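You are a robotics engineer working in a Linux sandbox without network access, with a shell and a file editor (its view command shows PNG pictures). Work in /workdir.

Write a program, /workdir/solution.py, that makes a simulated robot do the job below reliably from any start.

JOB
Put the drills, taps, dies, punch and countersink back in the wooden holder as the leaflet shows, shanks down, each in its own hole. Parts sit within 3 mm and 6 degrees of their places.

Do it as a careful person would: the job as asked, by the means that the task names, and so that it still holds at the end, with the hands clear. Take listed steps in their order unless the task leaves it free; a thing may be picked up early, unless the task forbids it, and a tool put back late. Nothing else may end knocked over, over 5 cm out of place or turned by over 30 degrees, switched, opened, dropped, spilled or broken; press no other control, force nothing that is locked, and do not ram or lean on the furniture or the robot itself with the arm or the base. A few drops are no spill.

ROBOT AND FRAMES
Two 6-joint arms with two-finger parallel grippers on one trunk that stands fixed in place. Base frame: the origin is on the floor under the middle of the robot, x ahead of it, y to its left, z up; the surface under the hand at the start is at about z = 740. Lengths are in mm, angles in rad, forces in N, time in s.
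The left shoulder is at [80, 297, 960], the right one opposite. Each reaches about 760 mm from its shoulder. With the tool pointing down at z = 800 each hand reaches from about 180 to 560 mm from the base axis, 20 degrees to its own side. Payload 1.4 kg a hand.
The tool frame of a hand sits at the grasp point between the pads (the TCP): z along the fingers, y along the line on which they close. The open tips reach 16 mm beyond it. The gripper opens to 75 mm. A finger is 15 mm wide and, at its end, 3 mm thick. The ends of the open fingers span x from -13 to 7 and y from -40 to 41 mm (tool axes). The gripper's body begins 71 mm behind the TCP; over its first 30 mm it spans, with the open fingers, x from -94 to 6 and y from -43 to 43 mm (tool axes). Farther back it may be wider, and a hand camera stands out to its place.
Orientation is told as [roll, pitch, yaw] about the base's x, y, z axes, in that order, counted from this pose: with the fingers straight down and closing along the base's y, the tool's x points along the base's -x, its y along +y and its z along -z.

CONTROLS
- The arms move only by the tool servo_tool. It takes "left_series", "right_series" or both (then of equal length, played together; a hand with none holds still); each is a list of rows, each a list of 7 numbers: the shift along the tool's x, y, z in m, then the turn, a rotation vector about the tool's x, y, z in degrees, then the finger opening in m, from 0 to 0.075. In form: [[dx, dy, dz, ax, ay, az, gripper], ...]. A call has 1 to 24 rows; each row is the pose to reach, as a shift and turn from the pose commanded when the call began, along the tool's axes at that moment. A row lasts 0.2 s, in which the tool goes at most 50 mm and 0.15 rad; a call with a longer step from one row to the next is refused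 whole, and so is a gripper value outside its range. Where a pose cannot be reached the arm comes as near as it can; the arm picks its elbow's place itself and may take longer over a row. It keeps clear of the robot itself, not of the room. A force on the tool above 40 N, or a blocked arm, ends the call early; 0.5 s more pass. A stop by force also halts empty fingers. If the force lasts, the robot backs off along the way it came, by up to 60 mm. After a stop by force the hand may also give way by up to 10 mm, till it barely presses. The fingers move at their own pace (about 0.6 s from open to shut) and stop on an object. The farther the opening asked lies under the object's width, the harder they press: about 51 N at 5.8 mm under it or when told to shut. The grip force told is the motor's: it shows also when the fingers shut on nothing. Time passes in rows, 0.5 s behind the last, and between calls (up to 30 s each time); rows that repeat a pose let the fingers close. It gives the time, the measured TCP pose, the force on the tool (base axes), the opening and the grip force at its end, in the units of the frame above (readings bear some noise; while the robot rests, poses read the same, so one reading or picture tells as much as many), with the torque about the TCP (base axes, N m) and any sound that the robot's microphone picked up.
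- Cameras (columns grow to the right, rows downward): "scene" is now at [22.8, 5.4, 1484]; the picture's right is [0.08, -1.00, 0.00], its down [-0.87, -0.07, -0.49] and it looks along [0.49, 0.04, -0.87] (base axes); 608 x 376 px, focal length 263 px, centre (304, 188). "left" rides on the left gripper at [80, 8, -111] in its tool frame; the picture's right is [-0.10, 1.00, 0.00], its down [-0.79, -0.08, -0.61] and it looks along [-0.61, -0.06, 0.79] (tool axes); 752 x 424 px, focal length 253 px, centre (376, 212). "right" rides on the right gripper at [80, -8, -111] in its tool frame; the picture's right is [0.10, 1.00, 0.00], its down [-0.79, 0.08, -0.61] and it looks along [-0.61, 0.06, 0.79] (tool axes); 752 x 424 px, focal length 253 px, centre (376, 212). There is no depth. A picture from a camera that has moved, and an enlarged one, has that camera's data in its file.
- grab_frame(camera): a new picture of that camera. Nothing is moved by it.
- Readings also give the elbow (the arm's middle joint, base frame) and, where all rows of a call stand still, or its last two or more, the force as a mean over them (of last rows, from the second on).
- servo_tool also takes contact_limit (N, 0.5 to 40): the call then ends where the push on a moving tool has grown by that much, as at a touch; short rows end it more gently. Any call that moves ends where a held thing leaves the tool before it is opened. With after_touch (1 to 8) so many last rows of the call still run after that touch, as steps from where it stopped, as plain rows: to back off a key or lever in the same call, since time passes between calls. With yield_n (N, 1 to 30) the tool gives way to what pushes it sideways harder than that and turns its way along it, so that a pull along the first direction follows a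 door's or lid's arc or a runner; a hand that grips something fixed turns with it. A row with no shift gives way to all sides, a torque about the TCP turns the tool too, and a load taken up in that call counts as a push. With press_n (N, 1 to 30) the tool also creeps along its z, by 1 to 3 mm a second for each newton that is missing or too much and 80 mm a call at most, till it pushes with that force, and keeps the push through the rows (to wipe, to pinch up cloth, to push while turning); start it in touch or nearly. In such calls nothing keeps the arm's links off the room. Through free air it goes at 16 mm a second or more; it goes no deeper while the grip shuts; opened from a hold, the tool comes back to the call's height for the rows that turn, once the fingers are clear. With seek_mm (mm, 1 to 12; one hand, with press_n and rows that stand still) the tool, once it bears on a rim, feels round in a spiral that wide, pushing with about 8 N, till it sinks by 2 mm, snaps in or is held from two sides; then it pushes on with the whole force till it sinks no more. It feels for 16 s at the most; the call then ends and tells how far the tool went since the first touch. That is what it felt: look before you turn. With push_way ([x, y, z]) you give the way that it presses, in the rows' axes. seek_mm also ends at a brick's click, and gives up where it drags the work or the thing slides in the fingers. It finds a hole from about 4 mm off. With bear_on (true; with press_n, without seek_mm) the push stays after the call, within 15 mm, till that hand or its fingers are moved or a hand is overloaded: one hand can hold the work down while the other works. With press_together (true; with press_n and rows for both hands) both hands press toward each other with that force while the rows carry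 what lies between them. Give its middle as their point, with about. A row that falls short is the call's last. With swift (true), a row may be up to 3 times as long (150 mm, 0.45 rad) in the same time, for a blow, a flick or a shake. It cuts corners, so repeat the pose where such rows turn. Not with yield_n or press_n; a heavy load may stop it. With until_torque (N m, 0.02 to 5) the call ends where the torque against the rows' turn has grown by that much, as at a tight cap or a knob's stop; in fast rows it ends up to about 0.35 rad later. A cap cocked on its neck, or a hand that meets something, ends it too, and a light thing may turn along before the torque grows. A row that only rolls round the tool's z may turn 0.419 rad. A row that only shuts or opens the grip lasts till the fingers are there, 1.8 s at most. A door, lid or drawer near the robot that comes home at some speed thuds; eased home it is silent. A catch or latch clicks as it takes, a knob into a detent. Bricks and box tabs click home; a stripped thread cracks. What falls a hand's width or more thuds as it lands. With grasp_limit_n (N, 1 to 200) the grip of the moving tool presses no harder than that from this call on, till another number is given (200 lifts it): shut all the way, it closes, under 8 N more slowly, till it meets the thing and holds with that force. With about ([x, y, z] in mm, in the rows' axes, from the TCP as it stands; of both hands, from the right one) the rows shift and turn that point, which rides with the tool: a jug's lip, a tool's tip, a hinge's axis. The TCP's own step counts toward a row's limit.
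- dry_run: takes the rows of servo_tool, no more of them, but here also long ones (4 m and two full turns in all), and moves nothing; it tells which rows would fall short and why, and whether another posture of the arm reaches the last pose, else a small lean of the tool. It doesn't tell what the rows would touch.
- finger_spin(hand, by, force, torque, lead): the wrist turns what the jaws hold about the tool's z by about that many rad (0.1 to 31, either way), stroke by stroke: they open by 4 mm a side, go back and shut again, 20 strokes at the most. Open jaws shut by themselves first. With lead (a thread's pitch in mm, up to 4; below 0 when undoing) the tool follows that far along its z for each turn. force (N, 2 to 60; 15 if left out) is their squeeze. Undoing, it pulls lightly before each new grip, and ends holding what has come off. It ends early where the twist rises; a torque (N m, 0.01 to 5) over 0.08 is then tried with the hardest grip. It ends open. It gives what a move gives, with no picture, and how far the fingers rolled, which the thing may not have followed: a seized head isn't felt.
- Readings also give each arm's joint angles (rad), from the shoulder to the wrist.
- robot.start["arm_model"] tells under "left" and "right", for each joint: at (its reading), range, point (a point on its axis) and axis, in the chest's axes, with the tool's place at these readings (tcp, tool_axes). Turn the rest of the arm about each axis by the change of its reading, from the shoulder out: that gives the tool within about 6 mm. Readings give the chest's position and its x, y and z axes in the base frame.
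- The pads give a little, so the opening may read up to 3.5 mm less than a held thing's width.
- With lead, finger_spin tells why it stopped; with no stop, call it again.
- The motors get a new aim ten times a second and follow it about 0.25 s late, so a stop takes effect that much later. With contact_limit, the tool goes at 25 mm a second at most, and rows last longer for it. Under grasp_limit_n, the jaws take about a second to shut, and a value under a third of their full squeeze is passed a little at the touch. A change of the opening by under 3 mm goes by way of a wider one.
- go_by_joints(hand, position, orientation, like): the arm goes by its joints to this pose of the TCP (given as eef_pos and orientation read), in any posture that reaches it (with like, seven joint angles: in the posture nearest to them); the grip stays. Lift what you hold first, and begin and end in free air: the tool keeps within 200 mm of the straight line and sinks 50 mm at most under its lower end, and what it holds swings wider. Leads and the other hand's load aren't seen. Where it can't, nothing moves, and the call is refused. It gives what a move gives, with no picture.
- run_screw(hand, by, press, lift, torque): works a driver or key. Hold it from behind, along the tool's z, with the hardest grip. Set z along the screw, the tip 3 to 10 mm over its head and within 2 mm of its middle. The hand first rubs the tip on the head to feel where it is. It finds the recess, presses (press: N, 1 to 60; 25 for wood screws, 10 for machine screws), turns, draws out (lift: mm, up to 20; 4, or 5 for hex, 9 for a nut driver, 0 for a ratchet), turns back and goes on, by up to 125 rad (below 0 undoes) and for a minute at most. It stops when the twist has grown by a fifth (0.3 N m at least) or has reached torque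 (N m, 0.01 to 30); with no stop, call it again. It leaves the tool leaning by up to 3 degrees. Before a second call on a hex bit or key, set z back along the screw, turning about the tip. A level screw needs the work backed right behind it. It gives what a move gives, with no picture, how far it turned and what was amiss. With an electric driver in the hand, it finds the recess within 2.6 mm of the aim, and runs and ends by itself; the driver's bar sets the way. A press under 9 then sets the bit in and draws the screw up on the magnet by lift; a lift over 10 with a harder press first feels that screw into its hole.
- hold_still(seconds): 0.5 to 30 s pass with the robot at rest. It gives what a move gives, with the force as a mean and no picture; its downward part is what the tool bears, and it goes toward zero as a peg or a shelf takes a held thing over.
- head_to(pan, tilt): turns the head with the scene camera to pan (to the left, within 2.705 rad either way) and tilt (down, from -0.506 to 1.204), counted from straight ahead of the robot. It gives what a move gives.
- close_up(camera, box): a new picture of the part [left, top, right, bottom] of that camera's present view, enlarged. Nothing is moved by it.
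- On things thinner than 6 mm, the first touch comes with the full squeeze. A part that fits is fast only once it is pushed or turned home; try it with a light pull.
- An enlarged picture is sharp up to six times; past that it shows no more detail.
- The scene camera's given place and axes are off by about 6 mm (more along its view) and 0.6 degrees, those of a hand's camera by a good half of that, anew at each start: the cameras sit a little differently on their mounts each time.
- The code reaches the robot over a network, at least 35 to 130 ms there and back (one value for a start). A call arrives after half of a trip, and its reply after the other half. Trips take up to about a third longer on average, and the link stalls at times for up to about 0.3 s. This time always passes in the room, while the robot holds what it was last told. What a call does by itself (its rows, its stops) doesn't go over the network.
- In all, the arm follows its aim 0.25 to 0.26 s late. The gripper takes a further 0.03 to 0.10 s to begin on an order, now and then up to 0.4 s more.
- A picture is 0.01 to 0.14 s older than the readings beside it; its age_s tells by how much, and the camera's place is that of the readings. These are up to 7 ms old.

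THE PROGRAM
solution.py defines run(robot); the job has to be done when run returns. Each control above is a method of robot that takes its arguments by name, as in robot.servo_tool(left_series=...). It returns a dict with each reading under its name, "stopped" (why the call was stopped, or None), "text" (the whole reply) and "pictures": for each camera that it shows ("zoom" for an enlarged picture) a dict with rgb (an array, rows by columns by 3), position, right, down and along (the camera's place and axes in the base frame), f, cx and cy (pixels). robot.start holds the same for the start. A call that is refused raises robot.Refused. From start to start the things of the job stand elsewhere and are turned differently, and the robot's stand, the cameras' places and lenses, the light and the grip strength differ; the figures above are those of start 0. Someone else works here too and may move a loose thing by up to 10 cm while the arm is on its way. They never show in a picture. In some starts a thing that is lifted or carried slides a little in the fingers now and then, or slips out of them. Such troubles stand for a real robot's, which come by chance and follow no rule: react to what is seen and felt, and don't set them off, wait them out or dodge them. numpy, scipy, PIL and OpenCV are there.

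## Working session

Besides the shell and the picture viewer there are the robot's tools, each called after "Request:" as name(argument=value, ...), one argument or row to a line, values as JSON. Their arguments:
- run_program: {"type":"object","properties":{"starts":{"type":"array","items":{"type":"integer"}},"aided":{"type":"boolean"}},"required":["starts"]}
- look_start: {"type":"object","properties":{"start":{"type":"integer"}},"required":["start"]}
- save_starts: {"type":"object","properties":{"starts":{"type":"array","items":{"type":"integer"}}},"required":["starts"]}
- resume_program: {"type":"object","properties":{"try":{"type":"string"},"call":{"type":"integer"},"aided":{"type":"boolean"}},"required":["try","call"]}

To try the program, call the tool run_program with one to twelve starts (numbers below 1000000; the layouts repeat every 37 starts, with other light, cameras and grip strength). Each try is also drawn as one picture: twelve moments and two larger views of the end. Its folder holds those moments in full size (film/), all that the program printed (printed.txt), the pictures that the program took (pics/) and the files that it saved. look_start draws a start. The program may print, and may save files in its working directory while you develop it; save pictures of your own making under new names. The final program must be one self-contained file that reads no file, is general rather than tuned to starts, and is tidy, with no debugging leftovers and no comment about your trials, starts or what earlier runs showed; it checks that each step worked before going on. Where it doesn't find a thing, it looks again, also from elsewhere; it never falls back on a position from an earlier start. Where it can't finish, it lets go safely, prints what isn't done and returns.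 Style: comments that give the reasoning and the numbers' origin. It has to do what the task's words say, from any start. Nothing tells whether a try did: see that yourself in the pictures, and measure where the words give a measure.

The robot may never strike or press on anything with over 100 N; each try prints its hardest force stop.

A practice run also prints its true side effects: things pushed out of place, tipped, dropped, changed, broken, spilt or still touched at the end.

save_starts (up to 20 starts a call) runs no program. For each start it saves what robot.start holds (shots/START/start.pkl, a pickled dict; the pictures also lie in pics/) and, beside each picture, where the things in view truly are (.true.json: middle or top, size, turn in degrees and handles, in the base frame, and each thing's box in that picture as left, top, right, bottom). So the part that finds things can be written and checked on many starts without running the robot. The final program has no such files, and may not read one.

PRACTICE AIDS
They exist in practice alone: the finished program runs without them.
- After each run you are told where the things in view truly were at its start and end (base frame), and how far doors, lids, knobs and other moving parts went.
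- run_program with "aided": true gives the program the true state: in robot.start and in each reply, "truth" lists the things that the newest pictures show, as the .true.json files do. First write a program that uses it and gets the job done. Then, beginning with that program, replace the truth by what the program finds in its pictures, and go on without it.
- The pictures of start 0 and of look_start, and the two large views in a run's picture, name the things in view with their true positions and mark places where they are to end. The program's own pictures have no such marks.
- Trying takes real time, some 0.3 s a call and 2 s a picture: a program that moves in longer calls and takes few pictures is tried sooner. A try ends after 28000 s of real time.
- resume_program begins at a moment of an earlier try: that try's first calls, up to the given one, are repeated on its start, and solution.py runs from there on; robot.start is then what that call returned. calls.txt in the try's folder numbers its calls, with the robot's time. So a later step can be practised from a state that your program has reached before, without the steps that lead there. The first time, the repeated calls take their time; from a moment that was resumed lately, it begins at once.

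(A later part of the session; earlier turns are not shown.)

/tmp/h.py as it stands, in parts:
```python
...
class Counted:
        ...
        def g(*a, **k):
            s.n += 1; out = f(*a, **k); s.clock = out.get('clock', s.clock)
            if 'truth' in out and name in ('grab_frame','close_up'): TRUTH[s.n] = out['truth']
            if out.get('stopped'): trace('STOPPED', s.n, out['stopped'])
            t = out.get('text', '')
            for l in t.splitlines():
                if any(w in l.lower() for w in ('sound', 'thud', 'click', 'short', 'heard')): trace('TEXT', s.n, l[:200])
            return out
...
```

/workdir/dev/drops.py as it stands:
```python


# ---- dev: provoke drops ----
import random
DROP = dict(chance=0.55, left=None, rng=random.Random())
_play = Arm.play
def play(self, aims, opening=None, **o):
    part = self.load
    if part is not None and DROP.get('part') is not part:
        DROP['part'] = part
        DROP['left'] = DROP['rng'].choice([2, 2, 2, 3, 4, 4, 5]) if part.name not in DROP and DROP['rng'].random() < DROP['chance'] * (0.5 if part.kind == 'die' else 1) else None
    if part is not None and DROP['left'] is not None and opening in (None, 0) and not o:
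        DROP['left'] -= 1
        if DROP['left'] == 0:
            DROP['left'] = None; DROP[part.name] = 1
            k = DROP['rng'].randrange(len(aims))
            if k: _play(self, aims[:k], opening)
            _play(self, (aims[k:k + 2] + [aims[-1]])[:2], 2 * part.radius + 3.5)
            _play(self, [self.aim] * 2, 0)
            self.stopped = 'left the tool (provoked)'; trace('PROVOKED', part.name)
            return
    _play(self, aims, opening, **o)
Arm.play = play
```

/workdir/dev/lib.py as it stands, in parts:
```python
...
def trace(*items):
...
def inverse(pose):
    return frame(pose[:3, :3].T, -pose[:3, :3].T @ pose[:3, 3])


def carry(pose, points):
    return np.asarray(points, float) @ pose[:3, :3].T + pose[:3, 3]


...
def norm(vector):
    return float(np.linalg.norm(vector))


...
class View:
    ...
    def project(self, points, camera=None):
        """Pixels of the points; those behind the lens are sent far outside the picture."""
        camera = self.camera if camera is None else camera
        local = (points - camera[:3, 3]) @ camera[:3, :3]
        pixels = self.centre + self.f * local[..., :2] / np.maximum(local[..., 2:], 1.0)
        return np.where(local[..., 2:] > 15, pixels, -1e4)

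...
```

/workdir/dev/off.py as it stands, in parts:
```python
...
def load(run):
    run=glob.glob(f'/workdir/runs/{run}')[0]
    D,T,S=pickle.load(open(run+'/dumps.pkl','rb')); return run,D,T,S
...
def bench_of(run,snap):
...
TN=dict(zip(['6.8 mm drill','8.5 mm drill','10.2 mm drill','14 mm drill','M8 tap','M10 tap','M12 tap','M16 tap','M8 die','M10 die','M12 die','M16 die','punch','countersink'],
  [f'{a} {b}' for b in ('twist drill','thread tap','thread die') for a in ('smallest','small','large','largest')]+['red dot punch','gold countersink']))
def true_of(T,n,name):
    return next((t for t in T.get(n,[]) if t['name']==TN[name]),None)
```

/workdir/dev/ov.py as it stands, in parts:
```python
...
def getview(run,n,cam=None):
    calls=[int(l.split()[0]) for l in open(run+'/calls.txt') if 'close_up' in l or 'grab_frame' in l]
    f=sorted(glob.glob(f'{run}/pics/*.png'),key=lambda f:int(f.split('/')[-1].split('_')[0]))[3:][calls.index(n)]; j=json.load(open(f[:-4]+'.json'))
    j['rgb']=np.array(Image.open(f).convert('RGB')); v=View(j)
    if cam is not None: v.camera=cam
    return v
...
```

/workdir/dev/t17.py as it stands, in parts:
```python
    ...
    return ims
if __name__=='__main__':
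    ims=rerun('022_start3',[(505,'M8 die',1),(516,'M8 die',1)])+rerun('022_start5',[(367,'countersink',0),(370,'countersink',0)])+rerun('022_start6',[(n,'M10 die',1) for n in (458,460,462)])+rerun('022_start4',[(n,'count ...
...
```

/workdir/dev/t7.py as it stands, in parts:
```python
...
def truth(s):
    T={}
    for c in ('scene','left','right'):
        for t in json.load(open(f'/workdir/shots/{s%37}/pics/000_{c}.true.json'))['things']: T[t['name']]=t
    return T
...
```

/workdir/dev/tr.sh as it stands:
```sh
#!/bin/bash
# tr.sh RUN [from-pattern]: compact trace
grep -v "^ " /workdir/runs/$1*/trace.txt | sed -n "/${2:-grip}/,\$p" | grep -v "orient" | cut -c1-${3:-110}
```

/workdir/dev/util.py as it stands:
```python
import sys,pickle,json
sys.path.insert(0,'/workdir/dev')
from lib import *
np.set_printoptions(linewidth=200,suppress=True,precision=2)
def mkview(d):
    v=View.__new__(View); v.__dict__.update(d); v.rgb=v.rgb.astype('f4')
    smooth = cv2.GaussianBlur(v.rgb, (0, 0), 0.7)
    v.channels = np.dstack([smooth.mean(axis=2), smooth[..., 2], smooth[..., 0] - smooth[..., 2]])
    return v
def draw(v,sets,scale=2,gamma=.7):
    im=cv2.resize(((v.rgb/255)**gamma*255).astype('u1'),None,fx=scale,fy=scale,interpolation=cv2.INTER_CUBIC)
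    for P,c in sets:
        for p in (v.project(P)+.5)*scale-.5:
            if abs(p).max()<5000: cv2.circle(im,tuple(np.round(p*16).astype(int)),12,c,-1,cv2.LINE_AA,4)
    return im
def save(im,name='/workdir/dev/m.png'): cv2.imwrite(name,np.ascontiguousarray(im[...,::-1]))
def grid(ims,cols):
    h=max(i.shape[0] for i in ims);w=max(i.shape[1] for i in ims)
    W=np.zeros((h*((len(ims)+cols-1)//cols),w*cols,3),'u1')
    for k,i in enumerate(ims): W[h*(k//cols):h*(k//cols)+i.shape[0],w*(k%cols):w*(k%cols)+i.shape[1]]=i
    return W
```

Request:
run_program(
  starts=[8,9,10,11,12,2],
  aided=true,
)

```text
start 8: the program ran to its end; ended at 375 s after 449 calls; force stops 0; side effects: none; picture: runs/023_start8/film.png
truly, at the start (base frame, mm): smallest twist drill middle [562.0, 284.0, 782.0], turned -68.0 degrees; smallest thread tap middle [464.0, 291.0, 773.0], turned -28.0 degrees; small twist drill middle [480.0, 252.0, 784.0], turned 12.0 degrees; small thread tap middle [546.0, 323.0, 780.0], turned 52.0 degrees; large twist drill middle [587.0, 340.0, 789.0], turned 92.0 degrees; large thread tap middle [602.0, 301.0, 782.0], turned 132.0 degrees; largest twist drill middle [423.0, 274.0, 798.0], turned 172.0 degrees; largest thread tap middle [521.0, 268.0, 785.0], turned -148.0 degrees; red dot punch middle [505.0, 307.0, 789.0], turned -108.0 degrees; gold countersink middle [349.0, 192.0, 767.0], turned -40.0 degrees; smallest thread die middle [372.0, 2.0, 744.0], turned -64.0 degrees; small thread die middle [437.0, -127.0, 745.0], turned 5.0 degrees; large thread die middle [445.0, 12.0, 747.0], turned 74.0 degrees; largest thread die middle [524.0, -166.0, 749.0], turned 123.0 degrees; door lever middle [189.0, 522.0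, 1021.0], turned to -0.0 degrees (shut 0.0, open 40.0); white wash rack middle [513.0, 287.0, 752.0], turned -68.0 degrees
truly, at the end (base frame, mm): smallest twist drill middle [562.0, 284.0, 782.0], turned -68.0 degrees; smallest thread tap middle [570.0, 121.0, 776.0], turned 49.0 degrees; small twist drill middle [592.0, 88.0, 787.0], turned -3.0 degrees; small thread tap middle [550.0, 87.0, 783.0], turned 26.0 degrees; large twist drill middle [592.0, 36.0, 792.0], turned 71.0 degrees; large thread tap middle [580.0, -16.0, 778.0], turned -167.0 degrees; largest twist drill middle [469.0, 265.0, 772.0], turned -102.0 degrees; largest thread tap middle [550.0, -22.0, 788.0], turned -177.0 degrees; red dot punch middle [505.0, 307.0, 789.0], turned -108.0 degrees; gold countersink middle [550.0, -76.0, 775.0], turned -47.0 degrees; smallest thread die middle [502.0, 134.0, 759.0], turned -42.0 degrees; small thread die middle [502.0, 88.0, 760.0], turned 21.0 degrees; large thread die middle [443.0, 11.0, 747.0], turned 74.0 degrees; largest thread die middle [503.0, -22.0, 764.0], turned 139.0 degrees; white wash rack middle [513.0, 287.0, 752.0], turned -68.0 degrees; leaflet middle [708.0, -29.0, 887.0], turned -96.0 degrees
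truly, parts that move: door lever turns from 0 (shut) to 40 (open) degrees: -0 at the start, -0 to -0 on the way, -0 at the end
calls 449 clock 375 real 425 seated 7 setbacks 7 lost 7

start 9: the program ran to its end; ended at 363 s after 448 calls; force stops 0; side effects: none; picture: runs/023_start9/film.png
truly, at the start (base frame, mm): smallest twist drill middle [453.0, 226.0, 782.0], turned -120.0 degrees; smallest thread tap middle [398.0, 306.0, 773.0], turned -80.0 degrees; small twist drill middle [377.0, 270.0, 784.0], turned -40.0 degrees; small thread tap middle [474.0, 263.0, 780.0], turned 0.0 degrees; large twist drill middle [512.0, 241.0, 789.0], turned 40.0 degrees; large thread tap middle [492.0, 205.0, 782.0], turned 80.0 degrees; largest twist drill middle [359.0, 328.0, 798.0], turned 120.0 degrees; largest thread tap middle [415.0, 248.0, 785.0], turned 160.0 degrees; red dot punch middle [436.0, 285.0, 789.0], turned -160.0 degrees; gold countersink middle [270.0, 115.0, 767.0], turned -53.0 degrees; smallest thread die middle [350.0, 96.0, 744.0], turned 47.0 degrees; small thread die middle [287.0, -126.0, 745.0], turned -143.0 degrees; large thread die middle [492.0, -165.0, 747.0], turned -46.0 degrees; largest thread die middle [328.0, 18.0, 749.0], turned 24.0 degrees; white wash rack middle [426.0, 266.0, 752.0], turned -120.0 degrees; door lever middle [89.0, 522.0, 1021.0], turned to -0.0 degrees (shut 0.0, open 40.0)
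truly, at the end (base frame, mm): smallest twist drill middle [492.0, 134.0, 785.0], turned -140.0 degrees; smallest thread tap middle [411.0, 170.0, 744.0], turned -112.0 degrees; small twist drill middle [368.0, 262.0, 769.0], turned -35.0 degrees; small thread tap middle [450.0, 88.0, 783.0], turned -22.0 degrees; large twist drill middle [575.0, 186.0, 745.0], turned 116.0 degrees; large thread tap middle [477.0, 88.0, 778.0], turned -154.0 degrees; largest twist drill middle [490.0, -69.0, 779.0], turned -6.0 degrees; largest thread tap middle [450.0, -23.0, 788.0], turned 129.0 degrees; red dot punch middle [398.0, 297.0, 770.0], turned -107.0 degrees; gold countersink middle [352.0, 46.0, 748.0], turned 171.0 degrees; smallest thread die middle [402.0, 134.0, 759.0], turned 25.0 degrees; small thread die middle [403.0, 88.0, 760.0], turned -173.0 degrees; large thread die middle [403.0, 36.0, 762.0], turned -28.0 degrees; largest thread die middle [402.0, -23.0, 764.0], turned 27.0 degrees; white wash rack middle [425.0, 266.0, 752.0], turned -120.0 degrees; leaflet middle [622.0, -40.0, 887.0], turned -92.0 degrees
truly, parts that move: door lever turns from 0 (shut) to 40 (open) degrees: -0 at the start, -0 to -0 on the way, -0 at the end
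calls 448 clock 362 real 403 seated 6 setbacks 9 lost 8

start 10: the program ran to its end; ended at 334 s after 408 calls; force stops 0; side effects: none; picture: runs/023_start10/film.png
truly, at the start (base frame, mm): smallest twist drill middle [490.0, 190.0, 782.0], turned -119.0 degrees; smallest thread tap middle [433.0, 269.0, 773.0], turned -79.0 degrees; small twist drill middle [413.0, 232.0, 784.0], turned -39.0 degrees; small thread tap middle [510.0, 226.0, 780.0], turned 1.0 degrees; large twist drill middle [549.0, 205.0, 789.0], turned 41.0 degrees; large thread tap middle [528.0, 168.0, 782.0], turned 81.0 degrees; largest twist drill middle [395.0, 291.0, 798.0], turned 121.0 degrees; largest thread tap middle [451.0, 211.0, 785.0], turned 161.0 degrees; red dot punch middle [472.0, 248.0, 789.0], turned -159.0 degrees; gold countersink middle [628.0, -48.0, 767.0], turned -61.0 degrees; smallest thread die middle [425.0, 35.0, 744.0], turned -6.0 degrees; small thread die middle [395.0, -187.0, 745.0], turned 49.0 degrees; large thread die middle [527.0, -194.0, 747.0], turned -105.0 degrees; largest thread die middle [399.0, -328.0, 749.0], turned -11.0 degrees; white wash rack middle [462.0, 229.0, 752.0], turned -119.0 degrees; door lever middle [189.0, 472.0, 1021.0], turned to -0.0 degrees (shut 0.0, open 40.0)
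truly, at the end (base frame, mm): smallest twist drill middle [592.0, 84.0, 785.0], turned -128.0 degrees; smallest thread tap middle [434.0, 269.0, 773.0], turned -74.0 degrees; small twist drill middle [592.0, 38.0, 787.0], turned -49.0 degrees; small thread tap middle [560.0, 51.0, 777.0], turned -37.0 degrees; large twist drill middle [614.0, 143.0, 745.0], turned 130.0 degrees; large thread tap middle [530.0, 167.0, 783.0], turned 69.0 degrees; largest twist drill middle [592.0, -72.0, 802.0], turned 87.0 degrees; largest thread tap middle [550.0, -72.0, 788.0], turned 136.0 degrees; red dot punch middle [613.0, 297.0, 745.0], turned 7.0 degrees; gold countersink middle [628.0, -48.0, 767.0], turned -61.0 degrees; smallest thread die middle [511.0, 88.0, 764.0], turned 4.0 degrees; small thread die middle [502.0, 39.0, 760.0], turned 64.0 degrees; large thread die middle [518.0, -197.0, 747.0], turned -104.0 degrees; largest thread die middle [489.0, -316.0, 749.0], turned -13.0 degrees; white wash rack middle [461.0, 229.0, 752.0], turned -119.0 degrees; leaflet middle [732.0, 6.0, 887.0], turned -89.0 degrees
truly, parts that move: door lever turns from 0 (shut) to 40 (open) degrees: -0 at the start, -0 to -0 on the way, -0 at the end
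calls 408 clock 334 real 377 seated 3 setbacks 15 lost 10

start 11: the program ran to its end; ended at 388 s after 488 calls; force stops 0; side effects: none; picture: runs/023_start11/film.png
truly, at the start (base frame, mm): smallest twist drill middle [470.0, 201.0, 782.0], turned -78.0 degrees; smallest thread tap middle [375.0, 224.0, 773.0], turned -39.0 degrees; small twist drill middle [384.0, 183.0, 784.0], turned 2.0 degrees; small thread tap middle [462.0, 242.0, 780.0], turned 41.0 degrees; large twist drill middle [505.0, 251.0, 789.0], turned 82.0 degrees; large thread tap middle [513.0, 210.0, 782.0], turned 122.0 degrees; largest twist drill middle [332.0, 216.0, 798.0], turned 162.0 degrees; largest thread tap middle [427.0, 192.0, 785.0], turned -158.0 degrees; red dot punch middle [419.0, 233.0, 789.0], turned -118.0 degrees; gold countersink middle [426.0, 303.0, 767.0], turned -80.0 degrees; smallest thread die middle [304.0, -267.0, 744.0], turned -10.0 degrees; small thread die middle [302.0, -47.0, 745.0], turned 48.0 degrees; large thread die middle [315.0, 22.0, 747.0], turned -52.0 degrees; largest thread die middle [381.0, -167.0, 749.0], turned -27.0 degrees; white wash rack middle [423.0, 213.0, 752.0], turned -78.0 degrees; leaflet middle [622.0, 60.0, 887.0], turned -91.0 degrees
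truly, at the end (base frame, mm): smallest twist drill middle [492.0, 133.0, 785.0], turned -88.0 degrees; smallest thread tap middle [450.0, 134.0, 776.0], turned -44.0 degrees; small twist drill middle [492.0, 87.0, 787.0], turned -5.0 degrees; small thread tap middle [450.0, 88.0, 783.0], turned 21.0 degrees; large twist drill middle [492.0, 35.0, 792.0], turned 57.0 degrees; large thread tap middle [450.0, 36.0, 785.0], turned 98.0 degrees; largest twist drill middle [482.0, -67.0, 779.0], turned 167.0 degrees; largest thread tap middle [450.0, -22.0, 788.0], turned -180.0 degrees; red dot punch middle [492.0, -76.0, 792.0], turned -147.0 degrees; gold countersink middle [424.0, -201.0, 749.0], turned -39.0 degrees; smallest thread die middle [402.0, 133.0, 759.0], turned -4.0 degrees; small thread die middle [402.0, 87.0, 760.0], turned 72.0 degrees; large thread die middle [406.0, 37.0, 766.0], turned -20.0 degrees; largest thread die middle [402.0, -22.0, 764.0], turned -31.0 degrees; white wash rack middle [422.0, 213.0, 752.0], turned -78.0 degrees; leaflet middle [622.0, 60.0, 887.0], turned -91.0 degrees
calls 488 clock 388 real 463 seated 11 setbacks 3 lost 3

start 12: the program ran to its end; ended at 558 s after 700 calls; force stops 0; side effects: none; picture: runs/023_start12/film.png
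truly, at the start (base frame, mm): smallest twist drill middle [544.0, 198.0, 782.0], turned -108.0 degrees; smallest thread tap middle [474.0, 266.0, 773.0], turned -68.0 degrees; small twist drill middle [460.0, 226.0, 784.0], turned -28.0 degrees; small thread tap middle [557.0, 238.0, 780.0], turned 12.0 degrees; large twist drill middle [599.0, 224.0, 789.0], turned 52.0 degrees; large thread tap middle [585.0, 184.0, 782.0], turned 92.0 degrees; largest twist drill middle [432.0, 280.0, 798.0], turned 132.0 degrees; largest thread tap middle [502.0, 212.0, 785.0], turned 172.0 degrees; red dot punch middle [515.0, 252.0, 789.0], turned -148.0 degrees; gold countersink middle [459.0, 35.0, 767.0], turned -1.0 degrees; smallest thread die middle [650.0, -182.0, 744.0], turned -32.0 degrees; small thread die middle [508.0, -248.0, 745.0], turned 81.0 degrees; large thread die middle [614.0, -325.0, 747.0], turned 49.0 degrees; largest thread die middle [467.0, -83.0, 749.0], turned 51.0 degrees; white wash rack middle [509.0, 232.0, 752.0], turned -108.0 degrees; door lever middle [239.0, 472.0, 1021.0], turned to -0.0 degrees (shut 0.0, open 40.0)
truly, at the end (base frame, mm): smallest twist drill middle [642.0, 84.0, 785.0], turned -106.0 degrees; smallest thread tap middle [618.0, 66.0, 776.0], turned -123.0 degrees; small twist drill middle [642.0, 38.0, 787.0], turned -41.0 degrees; small thread tap middle [556.0, 236.0, 780.0], turned 11.0 degrees; large twist drill middle [598.0, 225.0, 789.0], turned 57.0 degrees; large thread tap middle [530.0, 73.0, 765.0], turned 118.0 degrees; largest twist drill middle [642.0, -72.0, 802.0], turned 103.0 degrees; largest thread tap middle [600.0, -72.0, 788.0], turned 148.0 degrees; red dot punch middle [514.0, 252.0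, 789.0], turned -152.0 degrees; gold countersink middle [600.0, -126.0, 775.0], turned -25.0 degrees; smallest thread die middle [555.0, 85.0, 772.0], turned -45.0 degrees; small thread die middle [552.0, 38.0, 760.0], turned 110.0 degrees; large thread die middle [552.0, -15.0, 762.0], turned 82.0 degrees; largest thread die middle [552.0, -73.0, 764.0], turned 38.0 degrees; white wash rack middle [508.0, 233.0, 752.0], turned -109.0 degrees; leaflet middle [757.0, 45.0, 887.0], turned -87.0 degrees
truly, parts that move: door lever turns from 0 (shut) to 40 (open) degrees: -0 at the start, -0 to -0 on the way, -0 at the end; door turns from 0 (shut) to 100 (open) degrees: 0 at the start, 0 to 0 on the way, 0 at the end
calls 700 clock 558 real 669 seated 7 setbacks 11 lost 7

start 2: the program ran to its end; ended at 405 s after 499 calls; force stops 0; side effects: none; picture: runs/023_start2/film.png
truly, at the start (base frame, mm): smallest twist drill middle [276.0, 536.0, 782.0], turned -11.0 degrees; smallest thread tap middle [218.0, 458.0, 773.0], turned 29.0 degrees; small twist drill middle [259.0, 450.0, 784.0], turned 69.0 degrees; small thread tap middle [235.0, 544.0, 780.0], turned 109.0 degrees; large twist drill middle [244.0, 588.0, 789.0], turned 149.0 degrees; large thread tap middle [285.0, 579.0, 782.0], turned -171.0 degrees; largest twist drill middle [209.0, 415.0, 798.0], turned -131.0 degrees; largest thread tap middle [268.0, 493.0, 785.0], turned -91.0 degrees; red dot punch middle [226.0, 501.0, 789.0], turned -51.0 degrees; gold countersink middle [469.0, 405.0, 767.0], turned 19.0 degrees; smallest thread die middle [759.0, 187.0, 744.0], turned -43.0 degrees; small thread die middle [525.0, 111.0, 745.0], turned 154.0 degrees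; large thread die middle [459.0, 152.0, 747.0], turned -140.0 degrees; largest thread die middle [613.0, 167.0, 749.0], turned -92.0 degrees; white wash rack middle [247.0, 497.0, 752.0], turned -11.0 degrees; leaflet middle [586.0, 432.0, 887.0], turned -46.0 degrees
truly, at the end (base frame, mm): smallest twist drill middle [395.0, 442.0, 785.0], turned -47.0 degrees; smallest thread tap middle [365.0, 413.0, 776.0], turned -36.0 degrees; small twist drill middle [340.0, 377.0, 764.0], turned 49.0 degrees; small thread tap middle [397.0, 380.0, 783.0], turned 94.0 degrees; large twist drill middle [362.0, 514.0, 745.0], turned 96.0 degrees; large thread tap middle [434.0, 344.0, 785.0], turned 143.0 degrees; largest twist drill middle [505.0, 332.0, 802.0], turned 154.0 degrees; largest thread tap middle [344.0, 599.0, 748.0], turned -61.0 degrees; red dot punch middle [544.0, 294.0, 792.0], turned -113.0 degrees; gold countersink middle [481.0, 423.0, 749.0], turned -23.0 degrees; smallest thread die middle [759.0, 187.0, 744.0], turned -43.0 degrees; small thread die middle [513.0, 115.0, 745.0], turned 151.0 degrees; large thread die middle [401.0, 310.0, 762.0], turned -76.0 degrees; largest thread die middle [442.0, 269.0, 764.0], turned -53.0 degrees; pin link middle [617.0, -59.0, 760.0], turned -38.0 degrees; leaflet middle [589.0, 434.0, 887.0], turned -47.0 degrees
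truly, parts that move: door lever turns from 0 (shut) to 40 (open) degrees: -0 at the start, -0 to -0 on the way, -0 at the end
calls 499 clock 405 real 460 seated 6 setbacks 12 lost 7
```

```bash
cd /workdir/dev
cat > t18.py <<'E'
from off import *
for r in sys.argv[1:]:
    run,D,T,S=load(r); H=S['things']['Holder'][0]; seen=set(); print('==',r,H[:3,3].round())
    for d in D:
        if d[0]!='lost' or d[4] in seen: continue
        seen.add(d[4]); n=d[2][0][0]; t=next((true_of(T,k,d[4]) for k in range(n,n+16) if true_of(T,k,d[4])),None)
        was=carry(inverse(H),d[5][:3,3]).round()
        print(n,d[4],'from',was,'->',t and (carry(inverse(H),t['centre']).round(),'tilt',t['tilt'],'dist',round(norm(np.array(t['centre'])[:2]-d[5][:2,3]))))
E
python3 t18.py 023_start{8,9,10,11,12,2} | sed 's/array(//; s/\.,/,/g; s/  */ /g'; for s in 8 9 10 11 12 2; do echo "== $s"; grep -E "SETBACK|STOPPED|TEXT|Trace|Error" ../runs/023_start$s/trace.txt | grep -v provoked | cut -c1-130; done
```

```text
== 023_start8 [560. 137. 740.]
35 14 mm drill from [-125. 143. 61.] -> ([-91, 128, 32.]), 'tilt', 90, 'dist', 38)
62 10.2 mm drill from [ 44. -99. 60.] -> ([ 32, -101, 52.]), 'tilt', 0, 'dist', 12)
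116 6.8 mm drill from [ 13. 150. 61.] -> ([ 2, 147, 42.]), 'tilt', 0, 'dist', 12)
139 punch from [-44. 175. 63.] -> ([-55, 170, 49.]), 'tilt', 0, 'dist', 12)
200 M12 tap from [ 2. -100. 57.] -> ([ 15, -123, 38.]), 'tilt', 88, 'dist', 27)
262 M8 tap from [ 0. -0. 34.] -> ([ 10, -16, 36.]), 'tilt', 88, 'dist', 19)
348 M12 die from [-107. -122. 56.] -> ([-117, -126, 7.]), 'tilt', 0, 'dist', 11)
== 023_start9 [452. 128. 740.]
37 14 mm drill from [ 46. -154. 43.] -> ([ 42, -196, 39.]), 'tilt', 90, 'dist', 42)
63 10.2 mm drill from [ 59. 108. 85.] -> ([122, 60, 5.]), 'tilt', 90, 'dist', 79)
88 8.5 mm drill from [-87. 83. 57.] -> ([-85, 136, 29.]), 'tilt', 90, 'dist', 53)
112 6.8 mm drill from [45. -1. 55.] -> ([40, 7, 45.]), 'tilt', 0, 'dist', 9)
134 punch from [-14. 152. 85.] -> ([-56, 169, 30.]), 'tilt', 90, 'dist', 45)
194 M12 tap from [ 6. -78. 56.] -> ([ 6, -34, 38.]), 'tilt', 88, 'dist', 45)
247 M8 tap from [-23. 72. 55.] -> ([-41, 41, 4.]), 'tilt', 88, 'dist', 36)
272 countersink from [ -15. -196. 81.] -> ([ -49, -156, 42.]), 'tilt', 0, 'dist', 53)
== 023_start10 [545. 82. 740.]
74 10.2 mm drill from [ -4. 122. 84.] -> ([69, 61, 5.]), 'tilt', 90, 'dist', 96)
106 8.5 mm drill from [ 43. -42. 46.] -> ([ 47, -44, 47.]), 'tilt', 0, 'dist', 5)
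168 punch from [-78. 161. 110.] -> ([ 68, 215, 5.]), 'tilt', 90, 'dist', 156)
226 M12 tap from [-20. 86. 60.] -> ([-17, 83, 43.]), 'tilt', 6, 'dist', 5)
256 M10 tap from [ 1. -44. 41.] -> ([ 15, -31, 37.]), 'tilt', 88, 'dist', 20)
279 M8 tap from [-118. 185. 58.] -> ([-111, 187, 33.]), 'tilt', 5, 'dist', 8)
314 M16 die from [ -59. -400. 57.] -> ([ -56, -398, 9.]), 'tilt', 0, 'dist', 4)
337 M12 die from [ -22. -279. 56.] -> ([ -27, -279, 7.]), 'tilt', 0, 'dist', 5)
365 M10 die from [-47. -46. 43.] -> ([-43, -43, 20.]), 'tilt', 0, 'dist', 5)
400 M8 die from [-47. 1. 33.] -> ([-34, 6, 24.]), 'tilt', 0, 'dist', 13)
== 023_start11 [450. 132. 740.]
57 14 mm drill from [ 47. -156. 36.] -> ([ 28, -200, 39.]), 'tilt', 90, 'dist', 47)
338 countersink from [ 1. -211. 55.] -> ([ -32, -333, 9.]), 'tilt', 82, 'dist', 126)
402 M12 die from [-46. -99. 46.] -> ([-46, -94, 26.]), 'tilt', 12, 'dist', 5)
== 023_start12 [599. 82. 740.]
57 14 mm drill from [ 46. -158. 35.] -> ([ 43, -154, 62.]), 'tilt', 0, 'dist', 4)
83 10.2 mm drill from [ 2. 142. 48.] -> ([ -1, 143, 49.]), 'tilt', 0, 'dist', 3)
172 punch from [-85. 169. 88.] -> ([-84, 170, 49.]), 'tilt', 0, 'dist', 2)
231 M12 tap from [ 3. -100. 57.] -> ([-69, -11, 25.]), 'tilt', 87, 'dist', 114)
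252 M10 tap from [-42. 155. 64.] -> ([-43, 154, 40.]), 'tilt', 4, 'dist', 2)
283 M8 tap from [-1. -0. 35.] -> ([ 19, -16, 36.]), 'tilt', 88, 'dist', 25)
692 M8 die from [-45. 1. 27.] -> ([-44, 3, 32.]), 'tilt', 4, 'dist', 2)
== 023_start2 [363. 415. 740.]
112 10.2 mm drill from [ 40. 40. 104.] -> ([ 36, 101, 44.]), 'tilt', 0, 'dist', 61)
136 8.5 mm drill from [ 29. -23. 58.] -> ([-43, -10, 24.]), 'tilt', 90, 'dist', 73)
224 M16 tap from [-17. 126. 60.] -> ([117, 144, 8.]), 'tilt', 90, 'dist', 135)
288 M10 tap from [ 2. -48. 37.] -> ([ -1, -49, 43.]), 'tilt', 0, 'dist', 2)
322 M8 tap from [ 4. 4. 51.] -> ([ 0, -3, 36.]), 'tilt', 0, 'dist', 7)
345 countersink from [ 66. -80. 82.] -> ([ 89, -78, 9.]), 'tilt', 82, 'dist', 24)
491 M10 die from [-101. -327. 57.] -> ([-106, -318, 5.]), 'tilt', 0, 'dist', 11)
== 8
== 9
#422 SETBACK the M8 die cannot be made out in the fingers
== 10
#287 SETBACK no hand can take the countersink
#287 SETBACK no hand can take the countersink
#287 SETBACK no hand can take the countersink
#287 SETBACK no hand can take the countersink
#290 SETBACK the M16 die is not where it was
== 11
#333 TEXT 333 heard: thud
== 12
#69 SETBACK the rack is not where it was
#79 STOPPED 79 stopped in row 1 (left hand): the held thing left the tool; the commanded pose is now the measured one
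#79 SETBACK the left arm was stopped: stopped in row 1 (left hand): the held thing left the tool; the commanded pose is now the me
#506 SETBACK the M8 die does not go into its hole
#571 SETBACK the M8 die does not go into its hole
#629 SETBACK the M8 die does not go into its hole
#688 SETBACK the M8 die does not go into its hole
== 2
#107 TEXT 107 heard: thud
#219 TEXT 219 heard: thud
#462 SETBACK the M10 die is not where it was
#499 SETBACK no hand can take the M8 die
#499 SETBACK no hand can take the M8 die
#499 SETBACK no hand can take the M8 die
#499 SETBACK no hand can take the M8 die
```

```bash
cd /workdir/dev; cat > lost.py <<'E'
from off import *
RUNS=[f'023_start{s}' for s in (8,9,10,11,12,2)]
def lost_cases(runs=RUNS):
    for r in runs:
        run,D,T,S=load(r); by={}
        for d in D:
            if d[0]=='lost': by.setdefault(d[4],[]).append(d)
        for name,ds in by.items():
            n=ds[0][2][0][0]; t=next((true_of(T,k,name) for k in range(n,n+16) if true_of(T,k,name)),None)
            # true holder frame from final truth: known offsets
            yield run,name,ds,t
HT=json.load(open('/workdir/dev/holders.json'))
if __name__=='__main__':
    ims=[]
    for run,name,ds,t in lost_cases():
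        if t['tilt']<45: continue
        v=getview(run,*ds[0][2][0]); c=v.project(np.array(t['centre'])); im=draw(v,[],2); c=(c*2).astype(int)
        im=np.ascontiguousarray(np.pad(im,((110,110),(110,110),(0,0)))[c[1]:c[1]+220,c[0]:c[0]+220]); cv2.putText(im,run[-2:]+' '+name,(3,14),0,.45,(255,0,0),1); ims.append(im)
    save(grid(ims,6)); print(list(HT.items())[:3] if isinstance(HT,dict) else HT[:3])
E
python3 lost.py
```

```text
[('0', [396.0, 82.0, 0]), ('1', [508.0, 78.0, 0]), ('2', [364.9461761308376, 418.0243866176395, 45])]
```

View /workdir/dev/m.png

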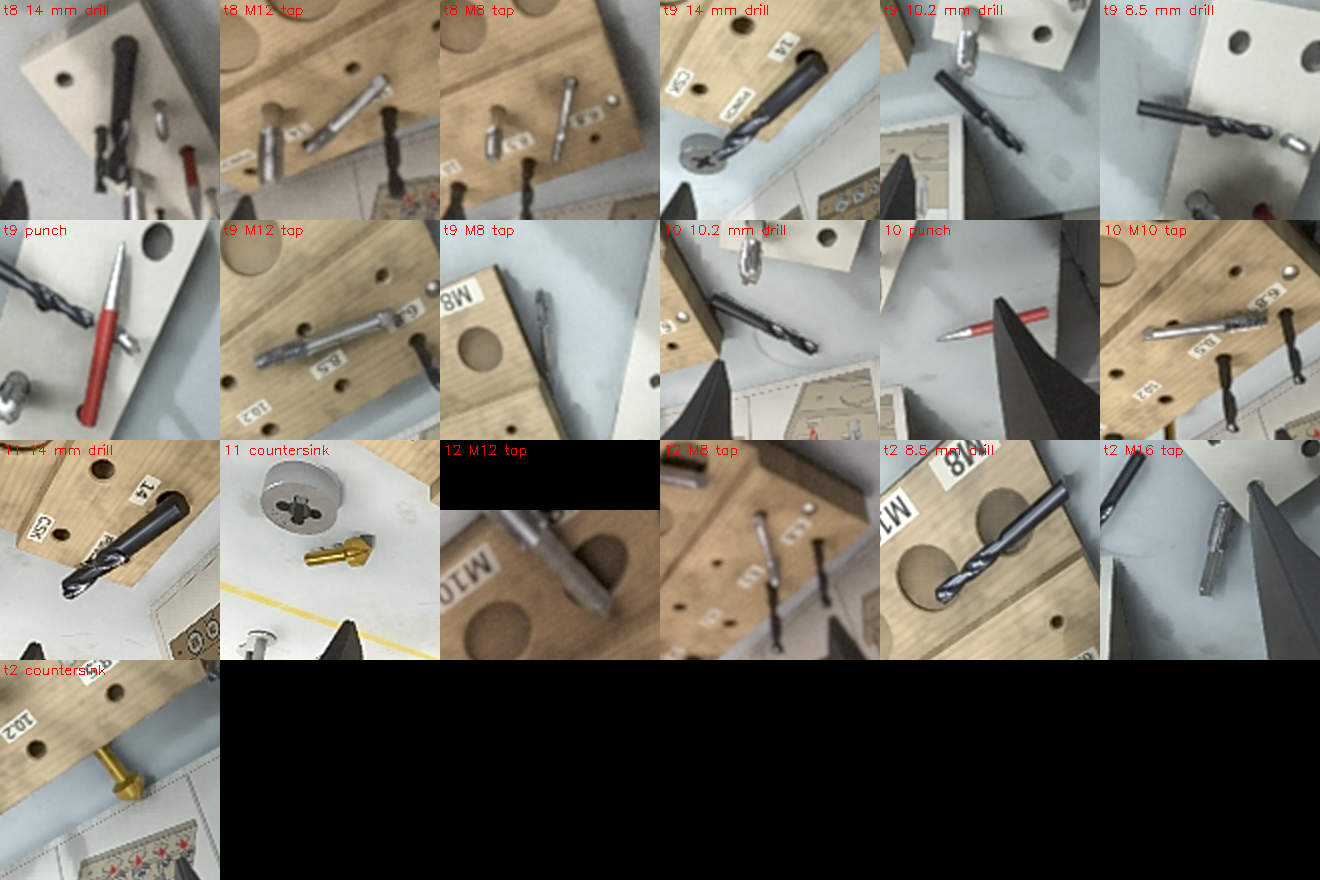

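```bash
cd /workdir/dev
cat > t19.py <<'E'
from off import *
for r in sys.argv[1:]:
    run,D,T,S=load(r); tr=[l.split() for l in open(run+'/trace.txt')]
    gaps={' '.join(l[2:-1]):int(l[0][1:]) for l in tr[::-1] if len(l)>2 and l[1]=='gap'}
    grips=[(int(l[0][1:]),' '.join(l[2:4])) for l in tr if len(l)>2 and l[1]=='grip']
    for name in list(TN)+['rack']:
        tn=TN.get(name,'white wash rack'); seq=[(n,np.array(t['centre'])) for n in sorted(T) for t in T[n] if t['name']==tn and n<gaps.get(name,9999)]
        for (a,p),(b,q) in zip(seq,seq[1:]):
            if norm(p-q)>6: print(r,name,'moved',(q-p),'between',a,b,'gripped at',gaps.get(name),[g for g in grips if a-30<g[0]<=b])
E
python3 t19.py 022_start{1,3,4,5,6,7} 023_start{8,9,10,11,12,2}; ./tr.sh 023_start12 "grip M8 die" 120 | head -42
```

```text
022_start3 M12 die moved [-28.  54.   0.] between 421 426 gripped at 437 [(421, 'M12 die')]
022_start3 M12 die moved [-18.  34.   0.] between 427 429 gripped at 437 [(421, 'M12 die')]
023_start10 M16 die moved [89. 11.  0.] between 287 289 gripped at 307 [(264, 'M8 tap'), (287, 'countersink -20'), (287, 'countersink -20'), (287, 'countersink -20'), (287, 'countersink -20'), (287, 'M16 die')]
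#435 grip M8 die 11.28 [right [40 51.18]]
#439 examine M8 die [48.51 -267.15 -0] [-0.03 -0.07 0] [0.89 1]
#439 die 0.07
#441 examine M8 die [48.1 -267.96 -0] [-0.2 -0.74 0] [0.74 1]
#441 die 0.11
#441 pick miss [0.13 -0.08 -2.43] [0.05 0.43 0.19]
#443 examine M8 die [47.85 -268.41 -0] [-0.11 -0.38 -0.01] [0.86 1]
#443 die 0.1
#443 pick miss [1.09 -1.46 -1.78] [-0.25 0.07 -0.09]
#445 examine M8 die [48.26 -268.03 -0] [-0.03 -0.07 0.03] [0.81 1]
#445 die 0.12
#445 pick miss [-3.44 0.18 -4.61] [0.15 1.19 -0.06]
#447 examine M8 die [47.58 -268.67 -0] [-0.06 -0.19 -0.08] [0.77 1]
#447 die 0.12
#447 pick miss [1.8 -1 3.01] [-0.22 -1.04 0.36]
#449 examine M8 die [48.1 -268.47 -0] [0.07 0.18 0.02] [0.73 1]
#449 die 0.11
#449 pick miss [1.61 0.03 -1.18] [-0.05 0.04 -0.19]
#450 gap M8 die 23.6
#459 load [0.66 0.78] [2.93 2.11 -0.77] [0.51 -3.46]
#462 load [0.71 0.66] [0.07 -0.18 0.02] [-0.08 0.01]
#462 hover miss [0.35 3.41 8.38]
#465 load [0.86 0.66] [0.06 -0.01 0.03] [-0.07 -0]
#465 hover miss [2.69 0.86 8.28]
#468 load [0.9 0.68] [0.01 -0.04 0.03] [-0.06 -0.01]
#468 hover miss [1.86 -0.58 8.21]
#471 load [0.76 0.71] [-0.11 0.06 -0.07] [-0.05 0.03]
#471 hover miss [2.6 1.64 8.09]
#474 load [0.86 0.71] [0.07 -0.04 0.07] [-0.07 0.01]
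#474 hover miss [3.42 2.15 8.15]
#477 load [0.71 0.51] [-0.12 -0.14 0.01] [-0.06 -0]
#477 hover miss [0.53 -0.84 8.14]
#479 sunk [5.67 3.1 7.93] [-1.3 -0.7 5.6]
#482 load [0.87 0.87] [-1.03 -0.14 0.05] [-0.79 3.56]
#485 load [0.86 1] [0.25 0.06 0.06] [0.08 0.08]
#485 hover miss [3.36 -1.02 8.89]
#488 load [0.9 1] [0.11 0.18 -0.07] [0.1 0.09]
#488 hover miss [1.85 1.34 8.79]
#491 load [0.85 0.97] [0.05 -0.05 0.02] [0.02 0.02]
#491 hover miss [3.18 2.39 8.82]
#494 load [1 1] [-0.08 0.04 -0.03] [0.09 0.07]
#494 hover miss [0.76 1.7 8.82]
```

```bash
cd /workdir; ls dev dev/src; wc -l dev/src/*
```

```text
dev:
__pycache__
ba0.py
ba1.py
ba2.py
build.sh
cams.py
d.py
dropdata.py
drops.py
exp1.py
exp2.py
exp3.py
exp4.py
exp_head.py
find0.py
grip0.py
harness.py
holders.json
holders2.json
id0.py
id1.py
kin0.py
layouts.py
lib.py
log22.pkl
log22b.pkl
lost.py
m.png
m0.png
m1.png
m2.png
meas1.py
meas2.py
meas3.py
mont.py
off.py
old_20_things.py
old_30_edges.py
ov.py
reach1.py
rect1.py
src
sub.py
t1.py
t10.py
t11.py
t12.py
t13.py
t14.py
t15.py
t16.py
t17.py
t18.py
t19.py
t2.py
t3.py
t4.py
t5.py
t6.py
t7.py
t8.py
t9.py
tr.sh
util.py

dev/src:
05_trace.py
10_geometry.py
20_edges.py
30_things.py
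40_arm.py
50_bench.py
60_moves.py
70_job.py
   15 dev/src/05_trace.py
  120 dev/src/10_geometry.py
  190 dev/src/20_edges.py
  311 dev/src/30_things.py
  218 dev/src/40_arm.py
  280 dev/src/50_bench.py
  247 dev/src/60_moves.py
  297 dev/src/70_job.py
 1678 total
```

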